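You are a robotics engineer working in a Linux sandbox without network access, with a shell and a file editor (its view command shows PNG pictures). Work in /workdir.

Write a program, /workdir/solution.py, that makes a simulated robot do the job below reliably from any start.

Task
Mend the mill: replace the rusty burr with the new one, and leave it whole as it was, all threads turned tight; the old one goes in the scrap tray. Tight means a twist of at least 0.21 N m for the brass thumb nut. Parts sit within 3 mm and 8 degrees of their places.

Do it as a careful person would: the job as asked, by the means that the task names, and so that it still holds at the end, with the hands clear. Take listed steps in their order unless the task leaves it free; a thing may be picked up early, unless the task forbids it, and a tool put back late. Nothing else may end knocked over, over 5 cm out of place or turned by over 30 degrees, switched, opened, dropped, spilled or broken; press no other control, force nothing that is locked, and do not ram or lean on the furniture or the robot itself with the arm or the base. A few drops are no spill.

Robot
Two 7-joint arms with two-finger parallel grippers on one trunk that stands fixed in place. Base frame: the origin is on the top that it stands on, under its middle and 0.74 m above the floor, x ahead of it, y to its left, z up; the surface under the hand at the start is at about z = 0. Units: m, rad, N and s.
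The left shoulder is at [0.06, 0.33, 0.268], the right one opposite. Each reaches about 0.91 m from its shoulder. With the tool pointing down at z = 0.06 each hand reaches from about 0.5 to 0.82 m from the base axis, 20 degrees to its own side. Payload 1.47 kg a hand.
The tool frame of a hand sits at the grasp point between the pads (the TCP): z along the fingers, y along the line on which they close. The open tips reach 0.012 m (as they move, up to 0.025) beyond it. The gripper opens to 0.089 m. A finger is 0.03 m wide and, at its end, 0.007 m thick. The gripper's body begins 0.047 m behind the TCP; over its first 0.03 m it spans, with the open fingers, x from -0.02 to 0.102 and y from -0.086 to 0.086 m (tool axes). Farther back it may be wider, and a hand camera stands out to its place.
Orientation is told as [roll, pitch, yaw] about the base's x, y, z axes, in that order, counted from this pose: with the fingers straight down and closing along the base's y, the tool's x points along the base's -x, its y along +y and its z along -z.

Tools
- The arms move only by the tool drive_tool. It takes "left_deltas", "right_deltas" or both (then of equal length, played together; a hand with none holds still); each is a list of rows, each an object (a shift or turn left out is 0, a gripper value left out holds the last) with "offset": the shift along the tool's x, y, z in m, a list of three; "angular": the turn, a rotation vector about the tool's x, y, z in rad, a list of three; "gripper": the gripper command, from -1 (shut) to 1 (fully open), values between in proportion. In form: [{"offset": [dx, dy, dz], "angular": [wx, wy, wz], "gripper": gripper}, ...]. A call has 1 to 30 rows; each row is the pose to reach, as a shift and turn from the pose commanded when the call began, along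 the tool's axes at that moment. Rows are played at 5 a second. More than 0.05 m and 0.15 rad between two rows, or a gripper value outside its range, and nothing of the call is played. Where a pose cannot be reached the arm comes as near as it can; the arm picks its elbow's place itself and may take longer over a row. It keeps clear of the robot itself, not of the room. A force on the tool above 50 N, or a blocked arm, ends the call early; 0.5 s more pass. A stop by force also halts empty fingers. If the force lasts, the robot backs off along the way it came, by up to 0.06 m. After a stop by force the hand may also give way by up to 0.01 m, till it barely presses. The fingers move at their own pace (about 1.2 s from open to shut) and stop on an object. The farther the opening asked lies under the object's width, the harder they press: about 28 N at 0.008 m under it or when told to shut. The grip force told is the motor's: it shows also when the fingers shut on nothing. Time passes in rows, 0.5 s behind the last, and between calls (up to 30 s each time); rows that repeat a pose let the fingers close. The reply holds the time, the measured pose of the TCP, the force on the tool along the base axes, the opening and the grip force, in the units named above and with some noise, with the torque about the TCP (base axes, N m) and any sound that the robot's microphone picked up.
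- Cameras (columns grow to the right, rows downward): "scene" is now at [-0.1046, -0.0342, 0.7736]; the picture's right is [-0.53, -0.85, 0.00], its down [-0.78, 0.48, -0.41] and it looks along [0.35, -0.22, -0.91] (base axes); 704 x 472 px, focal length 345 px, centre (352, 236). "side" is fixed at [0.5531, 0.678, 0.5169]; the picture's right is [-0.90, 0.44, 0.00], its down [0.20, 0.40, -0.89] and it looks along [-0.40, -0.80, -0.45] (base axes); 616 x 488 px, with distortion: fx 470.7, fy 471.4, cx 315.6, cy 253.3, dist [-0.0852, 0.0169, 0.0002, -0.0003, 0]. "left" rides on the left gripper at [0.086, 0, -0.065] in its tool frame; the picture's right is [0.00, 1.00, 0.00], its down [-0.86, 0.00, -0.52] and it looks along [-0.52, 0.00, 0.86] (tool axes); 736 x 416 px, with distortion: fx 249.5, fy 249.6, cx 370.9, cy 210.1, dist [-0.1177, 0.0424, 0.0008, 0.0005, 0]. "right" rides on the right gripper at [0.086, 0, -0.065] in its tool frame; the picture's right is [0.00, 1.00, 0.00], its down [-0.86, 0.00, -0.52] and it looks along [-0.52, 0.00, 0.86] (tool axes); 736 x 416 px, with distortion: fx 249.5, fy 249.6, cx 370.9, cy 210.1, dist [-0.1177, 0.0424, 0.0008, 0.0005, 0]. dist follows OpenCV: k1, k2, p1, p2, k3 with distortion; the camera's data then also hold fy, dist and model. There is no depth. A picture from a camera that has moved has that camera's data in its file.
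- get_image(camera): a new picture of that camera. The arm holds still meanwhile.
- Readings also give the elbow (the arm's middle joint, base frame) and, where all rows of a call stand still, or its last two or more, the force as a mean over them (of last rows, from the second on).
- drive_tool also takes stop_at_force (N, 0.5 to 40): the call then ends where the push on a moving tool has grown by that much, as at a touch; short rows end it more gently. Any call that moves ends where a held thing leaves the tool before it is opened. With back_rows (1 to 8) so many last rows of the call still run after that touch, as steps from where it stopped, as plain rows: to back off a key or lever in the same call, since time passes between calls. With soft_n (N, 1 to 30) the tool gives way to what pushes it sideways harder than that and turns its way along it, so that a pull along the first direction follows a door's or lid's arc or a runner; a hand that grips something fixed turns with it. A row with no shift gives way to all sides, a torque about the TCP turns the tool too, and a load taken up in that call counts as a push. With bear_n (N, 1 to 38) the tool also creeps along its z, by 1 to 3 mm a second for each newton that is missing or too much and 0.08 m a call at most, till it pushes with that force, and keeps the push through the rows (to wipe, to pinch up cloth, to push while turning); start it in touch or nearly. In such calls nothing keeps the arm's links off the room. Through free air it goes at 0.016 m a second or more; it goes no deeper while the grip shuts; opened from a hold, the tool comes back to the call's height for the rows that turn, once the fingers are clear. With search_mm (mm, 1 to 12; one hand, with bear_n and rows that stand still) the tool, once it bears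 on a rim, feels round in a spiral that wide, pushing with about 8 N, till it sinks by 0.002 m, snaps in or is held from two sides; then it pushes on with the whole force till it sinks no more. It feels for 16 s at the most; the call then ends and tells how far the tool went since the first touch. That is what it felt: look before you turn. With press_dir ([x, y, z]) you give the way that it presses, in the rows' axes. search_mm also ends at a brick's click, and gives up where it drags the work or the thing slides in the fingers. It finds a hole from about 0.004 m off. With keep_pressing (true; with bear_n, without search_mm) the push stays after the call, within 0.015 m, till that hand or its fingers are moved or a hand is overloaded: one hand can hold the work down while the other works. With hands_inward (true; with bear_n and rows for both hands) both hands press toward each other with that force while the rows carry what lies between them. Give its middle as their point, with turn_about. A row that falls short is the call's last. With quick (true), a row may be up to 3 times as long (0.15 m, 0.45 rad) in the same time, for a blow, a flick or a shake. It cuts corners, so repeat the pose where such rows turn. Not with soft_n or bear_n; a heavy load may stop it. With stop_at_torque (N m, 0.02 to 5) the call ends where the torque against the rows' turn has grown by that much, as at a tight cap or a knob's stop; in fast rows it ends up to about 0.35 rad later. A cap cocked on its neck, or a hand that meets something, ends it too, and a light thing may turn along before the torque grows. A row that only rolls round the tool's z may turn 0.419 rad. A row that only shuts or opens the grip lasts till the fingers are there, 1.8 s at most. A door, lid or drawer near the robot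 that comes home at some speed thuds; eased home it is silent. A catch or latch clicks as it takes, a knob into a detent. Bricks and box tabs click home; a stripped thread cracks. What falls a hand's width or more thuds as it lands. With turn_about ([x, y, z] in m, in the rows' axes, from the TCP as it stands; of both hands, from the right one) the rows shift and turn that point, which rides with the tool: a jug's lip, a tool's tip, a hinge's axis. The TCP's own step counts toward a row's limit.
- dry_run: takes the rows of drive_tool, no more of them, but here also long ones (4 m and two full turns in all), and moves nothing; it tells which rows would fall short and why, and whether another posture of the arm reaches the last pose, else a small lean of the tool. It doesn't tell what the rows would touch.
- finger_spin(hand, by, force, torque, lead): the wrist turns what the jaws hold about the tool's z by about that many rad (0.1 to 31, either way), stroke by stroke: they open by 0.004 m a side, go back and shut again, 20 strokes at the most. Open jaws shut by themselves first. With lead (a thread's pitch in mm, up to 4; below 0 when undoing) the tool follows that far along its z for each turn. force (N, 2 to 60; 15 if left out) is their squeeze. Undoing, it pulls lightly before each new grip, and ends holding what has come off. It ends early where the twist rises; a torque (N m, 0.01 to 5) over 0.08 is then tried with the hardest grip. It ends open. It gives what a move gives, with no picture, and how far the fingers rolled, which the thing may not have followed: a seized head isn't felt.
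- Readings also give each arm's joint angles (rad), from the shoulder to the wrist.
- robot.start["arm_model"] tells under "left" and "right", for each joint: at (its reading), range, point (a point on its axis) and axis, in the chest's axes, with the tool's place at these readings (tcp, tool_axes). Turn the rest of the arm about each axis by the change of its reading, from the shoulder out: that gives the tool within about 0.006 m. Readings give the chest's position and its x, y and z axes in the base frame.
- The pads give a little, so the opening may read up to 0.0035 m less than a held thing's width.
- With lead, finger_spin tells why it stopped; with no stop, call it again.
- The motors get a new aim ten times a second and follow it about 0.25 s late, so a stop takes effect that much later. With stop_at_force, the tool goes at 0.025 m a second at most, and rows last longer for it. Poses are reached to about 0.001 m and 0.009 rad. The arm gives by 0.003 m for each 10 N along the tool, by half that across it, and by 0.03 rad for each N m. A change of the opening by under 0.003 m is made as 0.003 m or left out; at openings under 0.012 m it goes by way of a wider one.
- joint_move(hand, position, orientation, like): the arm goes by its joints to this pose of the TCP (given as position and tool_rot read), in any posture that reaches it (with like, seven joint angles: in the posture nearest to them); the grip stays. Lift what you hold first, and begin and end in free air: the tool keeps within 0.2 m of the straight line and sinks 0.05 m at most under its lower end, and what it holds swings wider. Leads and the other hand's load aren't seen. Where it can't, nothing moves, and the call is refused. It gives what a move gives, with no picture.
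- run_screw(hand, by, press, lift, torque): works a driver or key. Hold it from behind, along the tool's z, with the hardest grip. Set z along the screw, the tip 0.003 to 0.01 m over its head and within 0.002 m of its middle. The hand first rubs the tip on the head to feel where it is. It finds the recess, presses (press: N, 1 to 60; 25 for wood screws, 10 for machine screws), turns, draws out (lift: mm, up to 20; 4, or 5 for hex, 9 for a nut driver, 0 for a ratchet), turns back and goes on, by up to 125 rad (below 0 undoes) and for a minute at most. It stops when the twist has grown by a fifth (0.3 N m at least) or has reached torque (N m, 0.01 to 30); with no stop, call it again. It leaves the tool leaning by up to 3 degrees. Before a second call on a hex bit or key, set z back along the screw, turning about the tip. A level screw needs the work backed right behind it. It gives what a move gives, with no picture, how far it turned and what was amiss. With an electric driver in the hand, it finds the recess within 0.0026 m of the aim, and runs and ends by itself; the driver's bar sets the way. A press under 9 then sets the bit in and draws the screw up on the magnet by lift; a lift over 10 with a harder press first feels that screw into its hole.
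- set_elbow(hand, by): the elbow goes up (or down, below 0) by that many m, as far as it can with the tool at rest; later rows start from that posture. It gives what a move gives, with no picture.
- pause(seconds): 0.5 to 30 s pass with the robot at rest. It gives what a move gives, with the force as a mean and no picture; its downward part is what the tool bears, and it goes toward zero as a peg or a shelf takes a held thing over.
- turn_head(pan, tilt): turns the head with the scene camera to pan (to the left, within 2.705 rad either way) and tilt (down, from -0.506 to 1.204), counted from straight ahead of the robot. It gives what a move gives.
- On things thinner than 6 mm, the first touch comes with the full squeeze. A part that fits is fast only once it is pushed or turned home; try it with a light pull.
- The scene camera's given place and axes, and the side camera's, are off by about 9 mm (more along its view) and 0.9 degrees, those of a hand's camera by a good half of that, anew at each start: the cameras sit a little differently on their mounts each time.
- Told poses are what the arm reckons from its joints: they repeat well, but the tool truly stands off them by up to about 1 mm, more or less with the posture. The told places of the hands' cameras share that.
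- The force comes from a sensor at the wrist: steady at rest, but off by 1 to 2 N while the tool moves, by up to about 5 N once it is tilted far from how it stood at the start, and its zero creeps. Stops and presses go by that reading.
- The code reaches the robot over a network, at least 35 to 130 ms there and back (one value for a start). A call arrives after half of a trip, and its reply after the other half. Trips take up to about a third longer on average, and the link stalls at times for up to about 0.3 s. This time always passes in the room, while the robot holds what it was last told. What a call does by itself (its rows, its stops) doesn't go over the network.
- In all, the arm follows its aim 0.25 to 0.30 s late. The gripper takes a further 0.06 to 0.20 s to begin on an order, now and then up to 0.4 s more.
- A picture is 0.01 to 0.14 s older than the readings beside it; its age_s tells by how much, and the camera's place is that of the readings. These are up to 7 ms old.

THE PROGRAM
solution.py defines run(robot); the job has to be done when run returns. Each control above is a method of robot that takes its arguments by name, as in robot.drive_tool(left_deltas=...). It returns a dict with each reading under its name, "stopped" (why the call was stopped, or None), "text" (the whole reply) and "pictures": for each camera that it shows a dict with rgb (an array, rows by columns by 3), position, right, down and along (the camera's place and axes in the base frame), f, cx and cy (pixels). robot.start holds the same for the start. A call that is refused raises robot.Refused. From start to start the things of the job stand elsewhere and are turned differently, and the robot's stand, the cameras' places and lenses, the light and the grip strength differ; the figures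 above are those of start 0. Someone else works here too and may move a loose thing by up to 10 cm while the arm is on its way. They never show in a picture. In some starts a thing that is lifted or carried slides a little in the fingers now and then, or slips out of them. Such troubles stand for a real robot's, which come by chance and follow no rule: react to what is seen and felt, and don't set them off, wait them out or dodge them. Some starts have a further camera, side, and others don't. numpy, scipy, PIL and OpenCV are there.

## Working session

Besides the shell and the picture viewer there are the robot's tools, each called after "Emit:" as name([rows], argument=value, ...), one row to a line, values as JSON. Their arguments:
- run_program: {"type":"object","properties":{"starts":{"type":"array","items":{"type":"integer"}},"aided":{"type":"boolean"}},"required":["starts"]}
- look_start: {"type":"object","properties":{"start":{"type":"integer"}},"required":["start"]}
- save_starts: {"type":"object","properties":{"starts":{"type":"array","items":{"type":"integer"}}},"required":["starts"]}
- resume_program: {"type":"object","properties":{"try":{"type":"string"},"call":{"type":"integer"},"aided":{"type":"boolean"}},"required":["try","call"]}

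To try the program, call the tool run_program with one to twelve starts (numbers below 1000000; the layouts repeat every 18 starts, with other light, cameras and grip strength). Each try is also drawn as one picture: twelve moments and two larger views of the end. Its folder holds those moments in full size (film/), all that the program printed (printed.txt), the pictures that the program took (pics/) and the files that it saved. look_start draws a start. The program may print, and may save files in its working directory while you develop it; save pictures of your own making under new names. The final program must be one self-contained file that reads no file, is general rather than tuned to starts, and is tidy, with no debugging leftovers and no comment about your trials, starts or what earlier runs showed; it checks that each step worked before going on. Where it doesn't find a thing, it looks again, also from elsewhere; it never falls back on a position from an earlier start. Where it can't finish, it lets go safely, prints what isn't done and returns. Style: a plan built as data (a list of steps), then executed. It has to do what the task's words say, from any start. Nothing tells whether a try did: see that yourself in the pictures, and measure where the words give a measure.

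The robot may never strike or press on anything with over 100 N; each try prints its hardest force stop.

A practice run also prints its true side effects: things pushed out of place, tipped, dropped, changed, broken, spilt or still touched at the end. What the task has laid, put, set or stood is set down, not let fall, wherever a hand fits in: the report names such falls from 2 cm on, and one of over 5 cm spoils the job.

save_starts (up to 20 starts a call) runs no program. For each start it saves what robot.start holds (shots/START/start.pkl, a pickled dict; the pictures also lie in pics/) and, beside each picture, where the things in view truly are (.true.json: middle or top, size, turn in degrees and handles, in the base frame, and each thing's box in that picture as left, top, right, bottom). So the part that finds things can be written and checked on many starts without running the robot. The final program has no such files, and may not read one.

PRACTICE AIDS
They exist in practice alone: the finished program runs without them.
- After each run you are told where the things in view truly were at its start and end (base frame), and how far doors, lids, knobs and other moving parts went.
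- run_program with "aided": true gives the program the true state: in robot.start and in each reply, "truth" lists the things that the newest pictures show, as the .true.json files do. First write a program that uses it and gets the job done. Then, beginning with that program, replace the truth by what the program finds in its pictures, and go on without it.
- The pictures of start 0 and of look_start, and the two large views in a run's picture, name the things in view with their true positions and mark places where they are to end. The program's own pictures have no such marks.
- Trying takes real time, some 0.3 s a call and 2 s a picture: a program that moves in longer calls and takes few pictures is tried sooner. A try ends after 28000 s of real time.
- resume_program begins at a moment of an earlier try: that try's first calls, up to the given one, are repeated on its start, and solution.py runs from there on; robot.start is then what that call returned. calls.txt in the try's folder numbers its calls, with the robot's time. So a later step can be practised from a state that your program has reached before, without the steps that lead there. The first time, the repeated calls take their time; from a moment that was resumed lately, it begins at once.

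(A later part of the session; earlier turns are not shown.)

```bash
cd /workdir; cat src/c_view.py
```

```text
# ------------------------------------------------------------------ pictures

class Camera:
    """What is learnt about the hand camera: its place on the tool and how it renders the table."""

    def __init__(self):
        self.mount = None
        self.table = None


class View:
    """One picture of the hand camera, with the tool's pose and opening at that moment."""

    def __init__(self, camera, picture, tool, opening):
        self.camera, self.tool, self.opening = camera, tool, opening
        self.rgb = cv2.GaussianBlur(picture["rgb"].astype(np.float32), (0, 0), 0.6)
        self.focal = np.array([picture["f"], picture.get("fy", picture["f"])])
        self.centre = np.array([picture["cx"], picture["cy"]])
        self.dist = picture.get("dist", (0, 0, 0, 0, 0))
        if camera.mount is None:
            axes = np.column_stack([picture["right"], picture["down"], picture["along"]])
            camera.mount = tool.inverse() @ Pose(picture["position"], turn(rotvec(axes)))
            ahead = grid(np.linspace(-0.2, 0.1, 30), np.linspace(-0.25, 0.25, 50), [0]) + tool.at_height(0).p
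            camera.table = np.percentile(self.read(self.rgb, self.project(ahead)), 65, axis=0)

    @property
    def eye(self):
        return self.tool @ self.camera.mount

    def project(self, points, mount=None):
        q = (self.tool @ (mount or self.camera.mount)).to_local(points)
        x, y = (q[..., i] / np.maximum(q[..., 2], 1e-3) for i in (0, 1))
        k1, k2, p1, p2, k3 = self.dist
        r2 = np.minimum(x * x + y * y, 9.0)
        gain = 1 + r2 * (k1 + r2 * (k2 + r2 * k3))
        return np.stack([x * gain + 2 * p1 * x * y + p2 * (r2 + 2 * x * x),
                         y * gain + 2 * p2 * x * y + p1 * (r2 + 2 * y * y)], -1) * self.focal + self.centre

    @staticmethod
    def read(image, pixels):
        columns, rows = (np.clip(pixels[..., i] + 0.5, 0, image.shape[1 - i] - 1).astype(int) for i in (0, 1))
        return image[rows, columns]

    def clear(self):
        """1 where the picture shows the room, 0 where the hand covers it and along its border."""
        mask = np.zeros(self.rgb.shape[:2], np.uint8)
        mask[4:round(0.87 * len(mask)), 4:-4] = 1
        for solid in finger_boxes(self.opening):
            pixels = self.project(self.tool.to_world(solid.corners)).clip(-5000, 5000)
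            cv2.fillConvexPoly(mask, cv2.convexHull(pixels.round().astype(np.int32)), 0)
        return cv2.erode(mask, np.ones((5, 5))).astype(np.float32)

    @cached_property
    def colours(self):
        """How well each pixel fits each colour, judged against the table's."""
        logs = np.log((self.rgb + 6) / (self.camera.table + 6)).astype(np.float32)
        light, red, blue = logs[..., 1], logs[..., 0] - logs[..., 1], logs[..., 2] - logs[..., 1]
        coarse = ndimage.percentile_filter(light[::8, ::8], 65, size=11)
        shade = light - cv2.resize(cv2.blur(coarse, (5, 5)), light.shape[::-1])
        neutral = ramp(abs(red + 0.02), 0.12, 0.07) * ramp(blue, -0.14, -0.07)
        steel = neutral * ramp(light, -1.2, -0.85) * np.maximum(ramp(shade, -0.08, -0.25), ramp(blue, 0.04, 0.1))
        brown = ramp(light, -0.5, -0.7) * ramp(red, 0.7, 0.58) * ramp(blue, 0.1, 0.03) * ramp(blue, -0.5, -0.35)
        return {
            "table": ramp(abs(red), 0.08, 0.04) * ramp(abs(blue), 0.09, 0.05) * ramp(light, -0.75, -0.55),
            "brass": ramp(blue, -0.3, -0.45),
            "wood": ramp(abs(red - 0.18), 0.13, 0.08) * ramp(abs(blue + 0.21), 0.17, 0.1) * ramp(light, -1.2, -0.9),
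            "black": ramp(light, -0.6, -0.9) * ramp(red, 0.14, 0.06),
            "dark": ramp(light, -0.6, -0.9) * ramp(red, 0.5, 0.38),
            "red": ramp(red, 0.42, 0.52) * ramp(light, -1.7, -1.3),
            "rust": brown * ramp(red - 0.1 * light, 0.3, 0.43),
            "steel": steel,
            "grey": np.maximum(steel, 0.6 * neutral),
        }

    @cached_property
    def grain(self):
        """The direction of the edges at each pixel, as cosine and sine of twice their normal's angle."""
        root = cv2.GaussianBlur(np.sqrt(self.rgb), (0, 0), 0.6)
        dy, dx = np.gradient(root, axis=(0, 1))
        xx, yy, xy = (dx * dx).sum(2), (dy * dy).sum(2), (dx * dy).sum(2)
        return cv2.GaussianBlur(np.dstack([xx - yy, 2 * xy]) / (xx + yy + 0.15)[..., None], (0, 0), 1.2)

    def shows(self, points, others):
        """Whether the bodies leave each point in view."""
        shown = np.ones(len(points), bool)
        for shape, pose in others:
            shown &= ~shape.hides(pose.to_local(points), pose.to_local(self.eye.p))
        return shown

    def patch(self, colour, point, radius):
        """The middle of the patch of this colour that lies next to where the point shows."""
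        rows, columns = np.nonzero(self.colours[colour] * self.clear() > 0.5)
        pixels, middle = np.column_stack([columns, rows]), self.project(point)
        size = self.focal[0] * radius / np.linalg.norm(point - self.eye.p)
        for widening in (2.5, 2, 1.5, 1.2, 1.2):
            near = np.linalg.norm(pixels - middle, axis=1) < widening * size
            if near.sum() < 0.2 * size ** 2:
                return None
            middle = pixels[near].mean(0)
        return middle

    def outline(self, shape, pose, others=()):
        """The contour points of a shape that the others leave in view, their pixels and normals."""
        eye = self.eye.p
        step = np.linalg.norm(eye - pose.to_world(shape.middle)) / self.focal[0] * max(2.5, 50 * shape.radius)
        points, tangents = shape.contour(pose.to_local(eye), step)
        points, tangents = pose.to_world(points), tangents @ pose.R.T
        shown = self.shows(points, others)
        points, tangents = points[shown], tangents[shown]
        pixels = self.project(points)
        return points, pixels, unit(self.project(points + 1e-4 * tangents) - pixels)[:, ::-1] * (1, -1)

    def nearest_edges(self, pixels, normals, reach):
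        """How far along each normal the best edge lies, and how sure it is."""
        s = np.arange(-reach - 1, reach + 1.01, 0.25)
        line = pixels[:, None] + s[:, None] * normals[:, None]
        beside = (normals[:, ::-1] * (1, -1))[:, None]
        profile = sum(cv2.remap(self.rgb, (line + k * beside).astype(np.float32), None, cv2.INTER_LINEAR,
                                borderMode=cv2.BORDER_REPLICATE) for k in (-1, 0, 1)) / 3
        slope, s = np.linalg.norm(profile[:, 4:] - profile[:, :-4], axis=2), s[2:-2]
        before, here, after = slope[:, :-2], slope[:, 1:-1], slope[:, 2:]
        peaks = np.where((here > before) & (here >= after), here, 0)
        best = np.argmax(np.sqrt(peaks) / (1 + (s[1:-1] / reach) ** 2), axis=1)
        before, here, after, peak = (a[np.arange(len(best)), best] for a in (before, here, after, peaks))
        vertex = np.clip((before - after) / (2 * (before - 2 * here + after) - 1e-6), -0.5, 0.5)
        return s[best + 1] + 0.25 * vertex, ramp(peak, 3, 15)


# ------------------------------------------------------------------ finding things in pictures

ON_TABLE = np.array([0.01, 0.01, 0, 0, 0, 0.3])                 # how far a fit may shift and turn a thing
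ANYHOW = np.array([0.01, 0.01, 0.01, 0.3, 0.3, 0.3])
IN_HAND = np.array([0.008, 0.0005, 0.008, 0.01, 0.1, 0.1])
ON_SPINDLE = np.array([0.0005, 0.0005, 0.005, 0, 0, 0.3])
SAGGING = np.array([0.001, 0.001, 0.005, 0.03, 0.1, 0.3])
MOUNT_PLAY = np.array([0.005, 0.005, 0.007, 0.008, 0.008, 0.008])


def nudge(x):
    return Pose(x[:3], turn(x[3:6]))


def fit(views, bodies, frame, play, others=(), reaches=(5, 3, 2, 1.5), calibrate=False):
    """Draws a rigid group of (shape, pose) onto the edges in the views, within the play along the frame's axes.

    Returns the first body's new pose and the share of the outline that meets an edge.
    With calibrate, the camera's mount is corrected as well.
    """
    camera, play = views[0].camera, np.concatenate([play, MOUNT_PLAY * calibrate])
    mount, x, free, masks = camera.mount, np.zeros(12), np.flatnonzero(play), [v.clear() for v in views]

    def motion(y):
        return frame @ nudge(y * play) @ frame.inverse()

    for reach in reaches:
        moved, rows, misses, weights = motion(x), [], [], []
        placed = [(shape, moved @ pose) for shape, pose in bodies]
        trials = [(motion(y) @ moved.inverse(), mount @ nudge((y * play)[6:])) for y in x + 0.01 * np.eye(12)[free]]
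        for view, mask in zip(views, masks):
            found = [view.outline(*body, placed[:i] + placed[i + 1:] + list(others)) for i, body in enumerate(placed)]
            points, pixels, normals = (np.vstack(a) for a in zip(*found))
            points, pixels, normals = (a[view.read(mask, pixels) > 0] for a in (points, pixels, normals))
            if len(points):
                miss, weight = view.nearest_edges(pixels, normals, reach)
                rows.append(np.column_stack([((view.project(m.to_world(points), c) - pixels) * normals).sum(1) / 0.01
                                             for m, c in trials]))
                misses.append(miss)
                weights.append(weight)
        if sum(map(len, misses)) < 15:
            return bodies[0][1], 0.0
        slopes, miss, weight, step = np.vstack(rows), np.concatenate(misses), np.concatenate(weights), 0 * x[free]
        for _ in range(4):
            w = weight ** 2 / (1 + ((miss - slopes @ step) * 3 / reach) ** 2)
            step = np.linalg.solve(slopes.T * w @ slopes + np.eye(len(free)), slopes.T @ (w * miss) - x[free])
        x[free] += step
        camera.mount = mount @ nudge((x * play)[6:])
    return motion(x) @ bodies[0][1], float(np.mean(weight * np.exp(-(miss - slopes @ step) ** 2)))


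def centre_on_nut(views, mill):
    """Corrects the mill's place and the camera's mount roughly, by where the brass of the nut shows."""
    camera, nut = views[0].camera, mill.to_world((SEAT[NUT] + 0.011) * UP)
    seen = [(view, pixel) for view in views if (pixel := view.patch("brass", nut, 0.016)) is not None]

    def misses(x):
        mount, point = camera.mount @ nudge(x[:6] * MOUNT_PLAY), nut + 0.02 * np.append(x[6:], 0)
        return np.concatenate([x] + [view.project(point, mount) - pixel for view, pixel in seen])

    x = optimize.least_squares(misses, np.zeros(8), loss="soft_l1").x
    camera.mount = camera.mount @ nudge(x[:6] * MOUNT_PLAY)
    return mill.shifted(0.02 * np.append(x[6:], 0))


def likeness(views, masks, bodies, shifts, others=(), edges=True):
    """For each shift of the bodies, how well the views show their colours and outlines (about 0 to 1)."""
    sums = {}

    def add(key, values, seen):
        sums[key] = sums.get(key, 0) + np.array([(values * seen).sum(1), seen.sum(1) + 0.1 * seen.shape[1]])

    for view, mask in zip(views, masks):
        middle = bodies[0][1].to_world(bodies[0][0].middle)
        moves = (view.project(middle + shifts) - view.project(middle))[:, None]
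        for shape, pose in bodies:
            for colour, points in shape.filling.items():
                points = pose.to_world(points[::1 + len(points) // 60])
                pixels = view.project(points) + moves
                add(colour, view.read(view.colours[colour], pixels), view.read(mask, pixels) * view.shows(points, others))
            if edges:
                _, pixels, normals = view.outline(shape, pose, others)
                doubled = np.column_stack([normals[:, 0] ** 2 - normals[:, 1] ** 2, 2 * normals.prod(1)])
                add("edges", (view.read(view.grain, pixels + moves) * doubled).sum(2), view.read(mask, pixels + moves))
    shares = {key: 1.1 * total / count for key, (total, count) in sums.items()}
    outline = shares.pop("edges", None)
    colour = np.mean(list(shares.values()), axis=0)
    return (colour + outline) / 2 if edges else colour


def table_places(z, step):
    return grid(np.arange(-0.15, 0.88, step), np.arange(-0.98, 0.6, step), [z])


def sightings(views, thing, places, others, count, doubt=0.0):
    """Those of the places where the views best show the thing's mark amid other colours."""
    colour, _, radius = thing.mark
    total, seen = np.zeros(len(places)), np.zeros(len(places))
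    for view in views:
        mask = view.clear()
        image = cv2.blur(view.colours[colour] * mask, (3, 3))
        shown = np.flatnonzero(view.read(mask, view.project(places)) * view.shows(places, others))
        inside = view.read(image, view.project(places[shown, None] + ring(0.55 * radius, 0, 5))).mean(1)
        marked = shown[inside > 0.1]
        around = view.read(image, view.project(places[marked, None] + ring(3 * radius, 0, 10)))
        total[marked] += np.sqrt(np.clip(inside[inside > 0.1] - np.sort(around)[:, 6], 0, 1))
        seen[shown] += 1
    score, best = total / (seen + 0.5) - doubt, []
    while len(best) < count and score.max() > 0.25:
        best.append(places[score.argmax()])
        score[np.linalg.norm(places - best[-1], axis=1) < 0.02 + radius] = 0
    return best


def shortlist(views, bodies, seeds, shifts, count, edges=True, weight=lambda pose: 1):
    """The seed poses that are most like the views, each at its best shift."""
    masks, ranked = [view.clear() for view in views], []
    for seed in seeds:
        scores = likeness(views, masks, bodies(seed), shifts, edges=edges)
        pose = seed.shifted(shifts[scores.argmax()])
        ranked.append((-scores.max() * weight(pose), pose))
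    return [pose for _, pose in cheapest(ranked, count)]


def judged_fit(views, thing, seed, play, others, axes=None):
    """Fits the thing from a seed; returns its pose, and how well edges and colours bear that out."""
    pose, quality = fit(views, thing.body(seed), Pose(seed.to_world(thing.pivot), axes), play, others)
    colour = likeness(views, [view.clear() for view in views], thing.body(pose), np.zeros((1, 3)), others, edges=False)
    return pose, quality * math.sqrt(colour[0])


def track(views, thing, pose, play, others, axes=np.eye(3)):
    """Measures a thing that should be near this pose, within the play along the axes."""
    spin = 0.35 if thing.period == math.pi / 3 else 0.06
    shifts = grid(*(np.arange(-4, 5) * 0.25 * p if p > 0.002 else [0] for p in play[:3])) @ axes.T
    turns = grid([0], [0, -0.1, 0.1] if play[4] else [0], [0, -spin, spin] if thing.period else [0])
    seeds = [pose.turned(axes @ by, pose.to_world(thing.pivot)) for by in turns]
    fits = [judged_fit(views, thing, seed, play, others, axes) for seed in shortlist(views, thing.body, seeds, shifts, 3)]
    return max(fits, key=lambda pair: pair[1])


def attitudes(thing):
    """Turns that cover all the ways in which a thing can stand or lie."""
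    if not thing.grips:
        return [turn(spin * UP) for spin in np.arange(0, thing.period, 0.12)]
    return [turn(tilt * level(way)) @ turn(spin * UP)
            for tilt in np.linspace(0, math.pi, 11)
            for way in np.linspace(0, 2 * math.pi, max(1, round(20 * math.sin(tilt))), endpoint=False)
            for spin in np.arange(0, max(thing.period, 0.1), 0.32 if thing is CRANK else 0.53)]


def recognise(views, thing, place, others, hints=()):
    """Measures a thing whose mark was sighted near the place, however it lies; it has to rest on something."""
    low, steps = place[2] < MILL_TOP, np.arange(-4, 5) * max(0.0035, thing.shape.radius / 20)
    coarse = grid(steps[1::3], steps[1::3], [0]) if low else np.zeros((1, 3))
    fine = grid(steps, steps, [0] if low else steps)

    def support(pose, tolerance=0.012, most=1.0):
        space = clearance(pose.to_world(thing.shape.corners), others) if thing.grips else 0
        return 1 / (1 + (min(space, most) / tolerance) ** 2)

    def judged(seed):
        pose, credit = judged_fit(views, thing, seed, ANYHOW if thing.grips else ON_TABLE, others)
        return pose, credit * support(pose, 0.005, 1.0 if low else 0.002)

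    seeds, best = [Pose(place - R @ thing.mark[1], R) for R in attitudes(thing)], list(hints)
    if low:
        seeds = [seed.raised(-seed.to_world(thing.shape.corners)[:, 2].min()) for seed in seeds]
        seeds = [seed for seed in seeds if seed.to_world(thing.mark[1])[2] < place[2] + 0.025]
    for least, most, count in ((0, 0.2, 2), (0.2, 2.6, 7), (2.6, 4, 2)):
        band = [seed for seed in seeds if least <= seed.tilt < most]
        band = shortlist(views, thing.body, band, coarse, 30 * count, edges=False)
        band = shortlist(views, thing.body, band, fine, 5 * count, weight=support)
        best += shortlist(views, thing.body, band, fine, count, weight=support)
    return judged(max(map(judged, best), key=lambda pair: pair[1])[0])


def whole_mill(pose):
    return MILL.body(pose) + CRANK.body(pose.raised(SEAT[CRANK])) + NUT.body(pose.raised(SEAT[NUT]))


def spot_mill(views):
    """The rough pose of the mill with its crank and nut on, or None."""
    places = sightings(views, MILL, table_places(MILL.mark[1][2], 0.008), (), 3)
    seeds = [standing(x, y, 0, yaw) for x, y, _ in places for yaw in np.arange(0, 2 * math.pi, 0.15)]
    steps = np.arange(-8, 9) * 0.005
    return next(iter(shortlist(views, whole_mill, seeds, grid(steps, steps, [0]), 1, edges=False)), None)


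class Table:
    """How much bare table there is round each point, leaving aside the things of the job."""
    STEP = 0.01
    AXES = np.arange(-0.2, 0.95, STEP), np.arange(-1.05, 0.7, STEP)
    CELLS = grid(*AXES, [0])

    def __init__(self, views=(), bodies=()):
        self.votes, self.seen = np.zeros(len(self.CELLS)), np.full(len(self.CELLS), 0.1)
        self.learn(views, bodies)

    def learn(self, views, bodies):
        for view in views:
            pixels = view.project(self.CELLS)
            shown = view.read(view.clear(), pixels) * view.shows(self.CELLS, bodies)
            self.votes += shown * view.read(cv2.blur(view.colours["table"], (3, 3)), pixels)
            self.seen += shown
        for shape, pose in bodies:
            beneath = shape.distance(pose.to_local(self.CELLS)) < 0.03
            self.votes[beneath] = self.seen[beneath] = 10
        bare = ndimage.median_filter((self.votes / self.seen).reshape([len(axis) for axis in self.AXES]), 3) > 0.6
        bare = ndimage.binary_opening(bare, iterations=3)
        self.rooms = (ndimage.distance_transform_edt(bare) - ndimage.distance_transform_edt(~bare)) * self.STEP

    def room(self, points):
        """The distance to the nearest other thing or edge; negative within them."""
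        index = [(np.asarray(points)[..., i] - axis[0]) / self.STEP for i, axis in enumerate(self.AXES)]
        return ndimage.map_coordinates(self.rooms, np.reshape(index, (2, -1)), order=1, mode="nearest")
```

```bash
cd /workdir; cat src/d_arm.py
```

```text
# ------------------------------------------------------------------ moving an arm

SHOULDERS = {"left": np.array([0.06, 0.33, 0.0]), "right": np.array([0.06, -0.33, 0.0])}
SHOULDER = SHOULDERS["right"]
WIDE_OPEN = 0.089


class Setback(Exception):
    """Something did not go as planned; the step can be taken up again."""


def to_polar(tool, shoulder=SHOULDER):
    """Radius, azimuth, height, twist and lean of a tool; at twist 0 its camera is on the far side."""
    azimuth, lean = bearing(tool.p - shoulder), between(-UP, tool.R[:, 2])
    twist = wrap(bearing(turn(-lean) @ tool.R[:, 0]) - azimuth)
    return np.array([gap(tool.p, shoulder), azimuth, tool.p[2], twist, *(turn(-azimuth * UP) @ lean)[:2]])


def from_polar(radius, azimuth, z, twist, lean_x=0.0, lean_y=0.0, shoulder=SHOULDER):
    R = turn(azimuth * UP) @ turn([lean_x, lean_y, 0]) @ turn((twist + math.pi) * UP) @ FINGERS_DOWN
    return Pose(shoulder + radius * level(azimuth) + z * UP, R)


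def plumb(x, y, z, twist):
    return from_polar(gap((x, y), SHOULDER), bearing(np.array([x, y]) - SHOULDER[:2]), z, twist)


def straight(start, goal, step=0.045, angle_step=0.14):
    distance, angle = apart(start, goal)
    count, by = max(1, math.ceil(distance / step), math.ceil(angle / angle_step)), rotvec(start.R.T @ goal.R)
    return [Pose(start.p + (goal.p - start.p) * k / count, start.R @ turn(by * k / count)) for k in range(1, count + 1)]


def through(stops, **steps):
    legs = [leg for leg in itertools.pairwise(stops) if max(apart(*leg)) > 1e-4]
    return [pose for leg in legs for pose in straight(*leg, **steps)] or stops[-1:]


class Arm:
    """One arm: where its tool is, where it was last told to be, and the ways of moving it."""

    def __init__(self, robot, hand):
        self.robot, self.hand, self.shoulder = robot, hand, SHOULDERS[hand]
        self.hold = None        # the width of what it carries, as long as that has not slipped
        self.note(robot.start)
        self.aim = self.tool

    def note(self, reply):
        R = Rotation.from_euler("xyz", reply[self.hand + "_tool_rot"]).as_matrix() @ FINGERS_DOWN
        self.tool = Pose(reply[self.hand + "_position"], R)
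        self.opening = reply[self.hand + "_width"]
        self.stop = reply.get("stopped") or ""
        wrist = reply[self.hand + "_joint angles"][6] * (1 if self.hand == "left" else -1)
        self.twist = wrist + wrap(to_polar(self.tool, self.shoulder)[3] - wrist)

    def rows(self, poses):
        """The poses as rows, with turns that run on past half a turn."""
        rows, before = [], np.zeros(3)
        for step in (self.aim.inverse() @ pose for pose in poses):
            by = rotvec(step.R)
            before = min(by, by - 2 * math.pi * unit(by), key=lambda option: np.linalg.norm(option - before))
            rows.append({"offset": step.p.tolist(), "angular": before.tolist()})
        return rows

    def drive(self, rows, **options):
        """Plays rows; tells whether they ended short of the last one."""
        step = Pose(rows[-1].get("offset", (0, 0, 0)), turn(rows[-1].get("angular", (0, 0, 0))))
        reply = self.robot.drive_tool(**{self.hand + "_deltas": rows}, **options)
        self.note(reply)
        self.aim = self.aim @ step
        distance, angle = apart(self.tool, self.aim)
        short = bool(self.stop) or distance > 0.005 + 0.015 * np.linalg.norm(step.p) or angle > 0.06
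        if short or "bear_n" in options:
            self.aim = self.tool
        elif distance > 0.002 and not options:
            self.aim = Pose(self.tool.p, self.aim.R)
        if self.hold and (abs(self.opening - self.hold) > 0.004 or "left the tool" in self.stop):
            self.hold = None
            raise Setback("the part slipped in the fingers")
        return short

    def follow(self, poses, **options):
        """Goes through the poses, in calls of at most 30 rows and under half a turn; tells whether it was stopped."""
        while poses:
            count = 1
            while count < min(30, len(poses)) and apart(self.aim, poses[count])[1] < 2.9:
                count += 1
            if self.drive(self.rows(poses[:count]), **options):
                return True
            poses = poses[count:]
        return False

    def glide(self, poses):
        if self.follow(poses):
            raise Setback(f"the {self.hand} hand did not get where it should")

    def line(self, goal):
        self.glide(straight(self.aim, goal))

    def settle(self, goal):
        """Goes to a pose close by, and makes up for what the arm then lacks."""
        self.line(goal)
        if gap(self.tool.p, goal.p) > 0.0008:
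            self.line(self.aim.shifted(goal.p - self.tool.p))

    def touch(self, goal, force, step=0.003):
        """Moves gently toward the goal; tells whether it met something."""
        return self.follow(straight(self.aim, goal, step), stop_at_force=force)

    def arc(self, goal, height=0.0):
        """Poses round the shoulder from above the hand to above the goal, at least this high; drawn in if far out."""
        start, end = to_polar(self.aim, self.shoulder), to_polar(goal, self.shoulder)
        start[3] = self.twist + wrap(start[3] - self.twist)
        start[2], end[2] = max(start[2], height), max(end[2], height)
        by, radius = end - start, max(start[0], end[0])
        inset = np.clip(radius - 0.5, 0, 0.15 * min(1, abs(by[1]) + abs(by[3])))
        length = math.hypot(abs(by[0]) + math.pi * inset, by[2], by[1] * radius)
        angle = abs(by[1] + by[3]) + math.hypot(*by[4:]) + abs(by[1]) * max(math.hypot(*start[4:]), math.hypot(*end[4:]))
        shares = np.linspace(0, 1, 1 + max(1, math.ceil(length / 0.04), math.ceil(angle / 0.13)))
        path = start + np.outer(shares, by)
        path[:, 0] -= inset * np.sin(math.pi * shares)
        return [from_polar(*place, self.shoulder) for place in path]

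    def swing(self, goal, height):
        self.glide(through([self.aim, *self.arc(goal, height), goal]))

    def reaches(self, poses):
        poses = poses[::-1][::math.ceil(len(poses) / 30)][::-1]
        return "every row is in reach" in self.robot.dry_run(**{self.hand + "_deltas": self.rows(poses)})["text"]

    def straighten(self, goal):
        """Goes by the joints to a plumb pose, with the elbow up and in line."""
        _, azimuth, _, twist, *_ = to_polar(goal, self.shoulder)
        side = 1 if self.hand == "left" else -1
        orientation = Rotation.from_matrix(goal.R @ FINGERS_DOWN).as_euler("xyz").tolist()
        self.note(self.robot.joint_move(hand=self.hand, position=goal.p.tolist(), orientation=orientation,
                                        like=[-side * azimuth, -0.4, 0, 2.2, 0, 1.4, side * twist]))
        self.aim = goal if apart(self.tool, goal)[0] < 0.003 else self.tool

    def set_jaws(self, opening):
        self.hold, rows = None, [{"gripper": min(1.0, opening / WIDE_OPEN * 2 - 1)}]
        if self.drive(rows):
            self.drive(rows)

    def roll(self, by, step=0.4, rise=0.0, **options):
        """Turns the tool about itself, anticlockwise as seen from behind; tells whether it was stopped."""
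        count = max(1, math.ceil(abs(by) / step))
        for done in range(0, count, 30):
            shares = np.arange(1, min(30, count - done) + 1) / count
            if self.drive([{"offset": [0, 0, -rise * k], "angular": [0, 0, -by * k]} for k in shares], **options):
                return True
        return False
```

```bash
cd /workdir; cat src/e_scene.py
```

```text
# ------------------------------------------------------------------ what is where, and where the hand fits

UPRIGHT = 0.15          # a thing tilted less than this stands
OVERTURNED = 2.3        # and one tilted more than this is upside down
CLEAR_OF_ALL = 0.29     # nothing on the table is taller
CLEAR_OF_PARTS = 0.065  # no loose part is taller
JAW_PLAY = 0.018        # how much wider than a part the jaws open


def approach(grasp):
    """The poses on the way to a grasp; backwards, they are the way from it."""
    return [grasp.raised(0.04).advanced(-0.08), grasp.raised(0.04), grasp]


def strain(tool):
    """How awkward a tool pose is for the arm."""
    twist, wrist = abs(to_polar(tool)[3]), gap(tool.advanced(-0.25).p, SHOULDER)
    return 0.05 * twist + 2 * max(0, twist - 2.6) + 25 * max(0, 0.21 - wrist, wrist - 0.68)


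class Scene:
    """The poses of the things as last seen, the one that the hand holds, and those that are missing."""

    def __init__(self):
        self.where = {}
        self.lost = {}          # where each missing thing was last known to be
        self.held = None        # the thing in the hand,
        self.in_hand = None     # and its pose in the tool frame
        self.missed = []        # tool poses at which a grasp failed
        self.table = Table()
        self.wall = 0.70        # the wall behind the table is no nearer

    def bodies(self, *but):
        bodies = [(thing.shape, pose) for thing, pose in self.where.items() if thing not in but]
        return bodies + ([(SPINDLE, self.where[MILL])] if MILL in self.where and MILL not in but else [])

    def record(self, thing, pose):
        """Notes where a thing is; a part is taken to rest on what it is close to, and to stand if it nearly does."""
        self.where[thing] = pose
        self.lost.pop(thing, None)
        self.wall = max(self.wall, self.corners(thing)[:, 0].max())
        if not thing.grips:
            return
        seated = abs(pose.p[2] - SEAT[thing]) < 0.003
        if self.corners(thing)[:, 2].min() < 0.012:
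            self.where[thing] = pose = standing(*pose.p, pose.yaw) if pose.tilt < 2 * UPRIGHT else pose
            self.where[thing] = pose.raised(TRAY_FLOOR * self.in_tray(thing) - self.corners(thing)[:, 2].min())
        elif self.on_spindle(thing) and (seated or thing is not CRANK):
            self.where[thing] = standing(*self.where[MILL].p[:2], SEAT[thing] if seated else pose.p[2], pose.yaw)

    def corners(self, thing):
        return self.where[thing].to_world(thing.shape.corners)

    def forget(self, thing):
        self.lost[thing] = self.where.pop(thing).p

    def move_mill(self, pose):
        """Takes a new pose of the mill, and of the parts that sit on it."""
        old = self.where[MILL]
        pose = pose.turned((wrap(pose.yaw - old.yaw, MILL.period) + old.yaw - pose.yaw) * UP)
        for thing in [thing for thing in self.where if thing is MILL or self.on_mill(thing)]:
            self.where[thing] = pose @ old.inverse() @ self.where[thing]

    def on_mill(self, thing):
        return self.where[thing].to_world(thing.shape.middle)[2] > MILL_TOP

    def on_spindle(self, thing):
        pose = self.where[thing]
        return gap(pose.p, self.where[MILL].p) < 0.006 and pose.tilt < 2 * UPRIGHT

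    def is_seated(self, part):
        return self.on_spindle(part) and abs(self.where[part].p[2] - SEAT[part]) < 0.001

    def in_tray(self, thing):
        middle = self.where[thing].to_world(thing.shape.middle)
        return TRAY in self.where and bool((abs(self.where[TRAY].to_local(middle)) < (0.05, 0.04, 0.04)).all())

    def on_table(self, thing):
        """Whether a thing rests on the bare table, out of the way."""
        corners = self.corners(thing)
        return corners[:, 2].min() < 0.003 and clearance(corners + 0.02 * UP, self.bodies(thing)) > 0.008

    def is_hidden(self, thing, eye):
        """Whether other things cover most of a thing as seen from eye."""
        corners = self.corners(thing)
        covers = [shape.hides(pose.to_local(corners), pose.to_local(eye)) for shape, pose in self.bodies(thing)]
        return np.any(covers, axis=0).mean() > 0.7

    def way_out(self, thing):
        """The shift that lifts a thing free: off the spindle, or out of the hopper and away from what is in it."""
        pose = self.where[thing]
        if not self.on_mill(thing):
            return 0.03 * UP
        aside = (pose.p - self.where[MILL].p) * (1, 1, 0)
        rise = max(0.02, SPINDLE_TOP + 0.01 - pose.p[2])
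        return rise * UP + (0.02 * unit(aside) if np.linalg.norm(aside) > 0.015 else 0)

    def hand(self, tool, opening):
        """Points of the hand and of what it holds."""
        points = [finger_points(round(opening, 3)), WRIST]
        return tool.to_world(np.vstack(points + ([self.in_hand.to_world(self.held.shape.corners)] if self.held else [])))

    def room(self, points):
        """How far the points keep from the wall and from things that are not known, such as the leaflet."""
        beside = np.where(points[:, 2] < CLEAR_OF_ALL, self.table.room(points), 0.1)
        return min(beside.min(), self.wall - points[:, 0].max())

    def cleared(self, tool, opening, floor=CLEAR_OF_PARTS):
        """The tool pose, raised till the hand is above the floor and well clear of everything."""
        points = self.hand(tool, opening)
        rise = max(0, (np.where(self.table.room(points) < 0.005, CLEAR_OF_ALL, floor) - points[:, 2]).max())
        while clearance(points + rise * UP, self.bodies()) < 0.025:
            rise += 0.01
        return tool.raised(rise)

    def crowding(self, tool, opening, others):
        """What it costs that the hand comes close to other things at a pose and on the way to it."""
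        points = np.vstack([pose.to_world(WRIST) for pose in approach(tool)]
                           + [tool.raised(0.03).to_world(finger_points(opening))])
        space, room = clearance(points, others), self.room(points)
        return 15 * max(0, 0.02 - space) + 300 * max(0, 0.003 - space) + 10 * max(0, 0.03 - room) + 40 * max(0, -room)

    @staticmethod
    def closings(grip, pose):
        """The lines on which the fingers can close on a grip."""
        axis = UP if pose.tilt < UPRIGHT else pose.R[:, 2]
        if grip.across:
            first, turns = pose.R @ grip.across, (0, math.pi)
        else:
            first = np.cross(UP, axis) if abs(axis[2]) < 0.999 else pose.R[:, 0]
            turns = np.arange(24) * math.pi / 12
        lines = [turn(angle * axis) @ unit(first - (first @ axis) * axis) for angle in turns]
        return [line for line in lines if abs(line[2]) < 0.4]

    def grasps(self, thing, goal=None):
        """Tool poses and grips by which to take a thing, best first: plumb if it stands, else leaning to right it."""
        pose, others, found, ranked = self.where[thing], self.bodies(thing), [], []
        near = [body for body in self.bodies() if gap(body[1].p, pose.p) < 0.2]
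        for grip in thing.grips:
            for line, lean in itertools.product(self.closings(grip, pose), np.arange(-6, 7) * 0.15):
                z = turn(lean * line) @ unit(line * line[2] - UP)
                tool = Pose(pose.to_world(grip.middle), np.column_stack([np.cross(line, z), line, z]))
                tool = tool.advanced(grip.bite - tip_reach(grip.width))
                if PALM.distance(tool.to_local(self.corners(thing))).min() > 0.004:
                    found.append((grip.cost + strain(tool) + self.grasp_cost(thing, grip, tool, lean, goal), tool, grip))
        for cost, tool, grip in cheapest(found, 120):
            if ranked and cost > cheapest(ranked, 12)[-1][0] and len(ranked) >= 12:
                break
            more, tool = self.eased(tool, grip, near)
            more += 0.6 * sum(gap(tool.p, miss.p) < 0.02 and apart(tool, miss)[1] < 0.1 for miss in self.missed)
            ranked.append((cost + more + self.crowding(tool, grip.width + JAW_PLAY, others), tool, grip))
        return [entry[1:] for entry in cheapest(ranked)]

    def grasp_cost(self, thing, grip, tool, lean, goal):
        """What a grasp leaves to be done before the thing can be carried upright to its goal."""
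        pose, second = self.where[thing], grip is not thing.grips[0]
        if pose.tilt < UPRIGHT:
            later = strain(goal @ pose.inverse() @ tool) if goal else 0
            return 0.7 * second + later + (0.8 + abs(lean) if lean else 0)
        axis = tool.R.T @ pose.R[:, 2]
        slant, cost = math.acos(np.clip(-axis[2], -1, 1)), abs(tool.R[2, 1]) + 0.3 * lean ** 2
        if pose.tilt > OVERTURNED and thing is CRANK:
            return cost + 3 * second + math.pi - slant
        slant -= thing.lying * (pose.tilt > OVERTURNED)
        return cost + 0.7 * (second != (pose.tilt > 1)) + 0.3 * slant + 4 * max(0, slant - (1.1 if axis[0] > 0 else 0.55))

    def eased(self, tool, grip, bodies):
        """Draws a grasp back, or to the pads' edge, as far as the fingers need; returns the cost and the pose."""
        fingers, options = np.vstack([finger_points(grip.width + more) for more in (0.002, JAW_PLAY)]), []
        for side, back in sorted(grid((0, -0.006, 0.006, -0.011, 0.011), np.arange(0, grip.bite, 0.002)).tolist(),
                                 key=lambda shift: abs(shift[0]) + shift[1]):
            pose = tool @ Pose((side, 0, -back))
            points = pose.to_world(fingers)
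            lack = max(0, 0.0004 - clearance(points, bodies), 0.0015 - points[:, 2].min())
            options.append((50 * (abs(side) + back) + 300 * lack, pose))
            if not lack:
                break
        return cheapest(options)[0]

    def free_spots(self, near):
        """A few places on the table with much room round them, within easy reach; right below, if that will do."""
        places = table_places(0.012, 0.02)
        places = places[abs(np.linalg.norm(places - SHOULDER, axis=1) - 0.41) < 0.12]
        inland, distance = self.table.room(places), np.linalg.norm(places - near, axis=1)
        room = np.min([inland] + [shape.distance(pose.to_local(places)) for shape, pose in self.bodies()], axis=0)
        score = np.minimum(room, 0.13) + 0.3 * np.minimum(inland, 0.25) - 0.1 * distance
        score += (room > 0.07) * (np.linalg.norm((places - near)[:, :2], axis=1) < 0.015)
        spots = []
        for _ in range(4):
            spots.append(places[score.argmax()] * (1, 1, 0))
            score[np.linalg.norm(places - spots[-1], axis=1) < 0.08] = -1
        return spots

    def placings(self, spots, opening):
        """Tool poses that set the held thing down on one of the spots, best first: upright if it can be."""
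        thing, others, found = self.held, self.bodies(), []
        righting = between(self.in_hand.R[:, 2], -UP)
        slant, wide = np.linalg.norm(righting), round(opening + JAW_PLAY, 3)
        rests = [(0, 0), (0.18, 0.3), (0.36, 0.6), (max(0, slant - 1.15), 3), (slant, 3.5)]
        if thing is not CRANK or abs(self.in_hand.R[1, 0]) > 0.8:
            rests += [(thing.lying + more, 2 + 2 * abs(more)) for more in (0, -0.15, 0.15)]
        for (rest, cost), (rank, spot), twist in itertools.product(rests, enumerate(spots), np.arange(-7, 8) * 0.37):
            if not -UPRIGHT < slant - rest < 1.2:
                continue
            tool = plumb(*spot, twist) @ Pose(R=turn(unit(righting) * (slant - rest)))
            part = tool @ self.in_hand
            tool = tool.shifted((spot - part.to_world(thing.shape.middle)) * (1, 1, 0))
            tool = tool.raised(spot[2] - part.to_world(thing.shape.corners)[:, 2].min())
            fall = max(0, spot[2] - self.hand(tool, opening)[:, 2].min())
            outward = level(bearing(spot - SHOULDER))
            cost += 0.1 * rank + 40 * fall + 5 * (fall > 0.014) + 0.3 * (slant - rest) ** 2 + strain(tool)
            cost += 0.4 * max(0, tool.R[:, 2] @ outward) - 0.3 * part.R[:, 2] @ outward
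            found.append((cost + 0.1 * abs(abs(twist) - 1.5) * (thing is CRANK), tool.raised(fall)))
        ranked = [(cost + self.crowding(tool, wide, others), tool) for cost, tool in cheapest(found, 150)]
        return [tool for _, tool in cheapest(ranked)]
```

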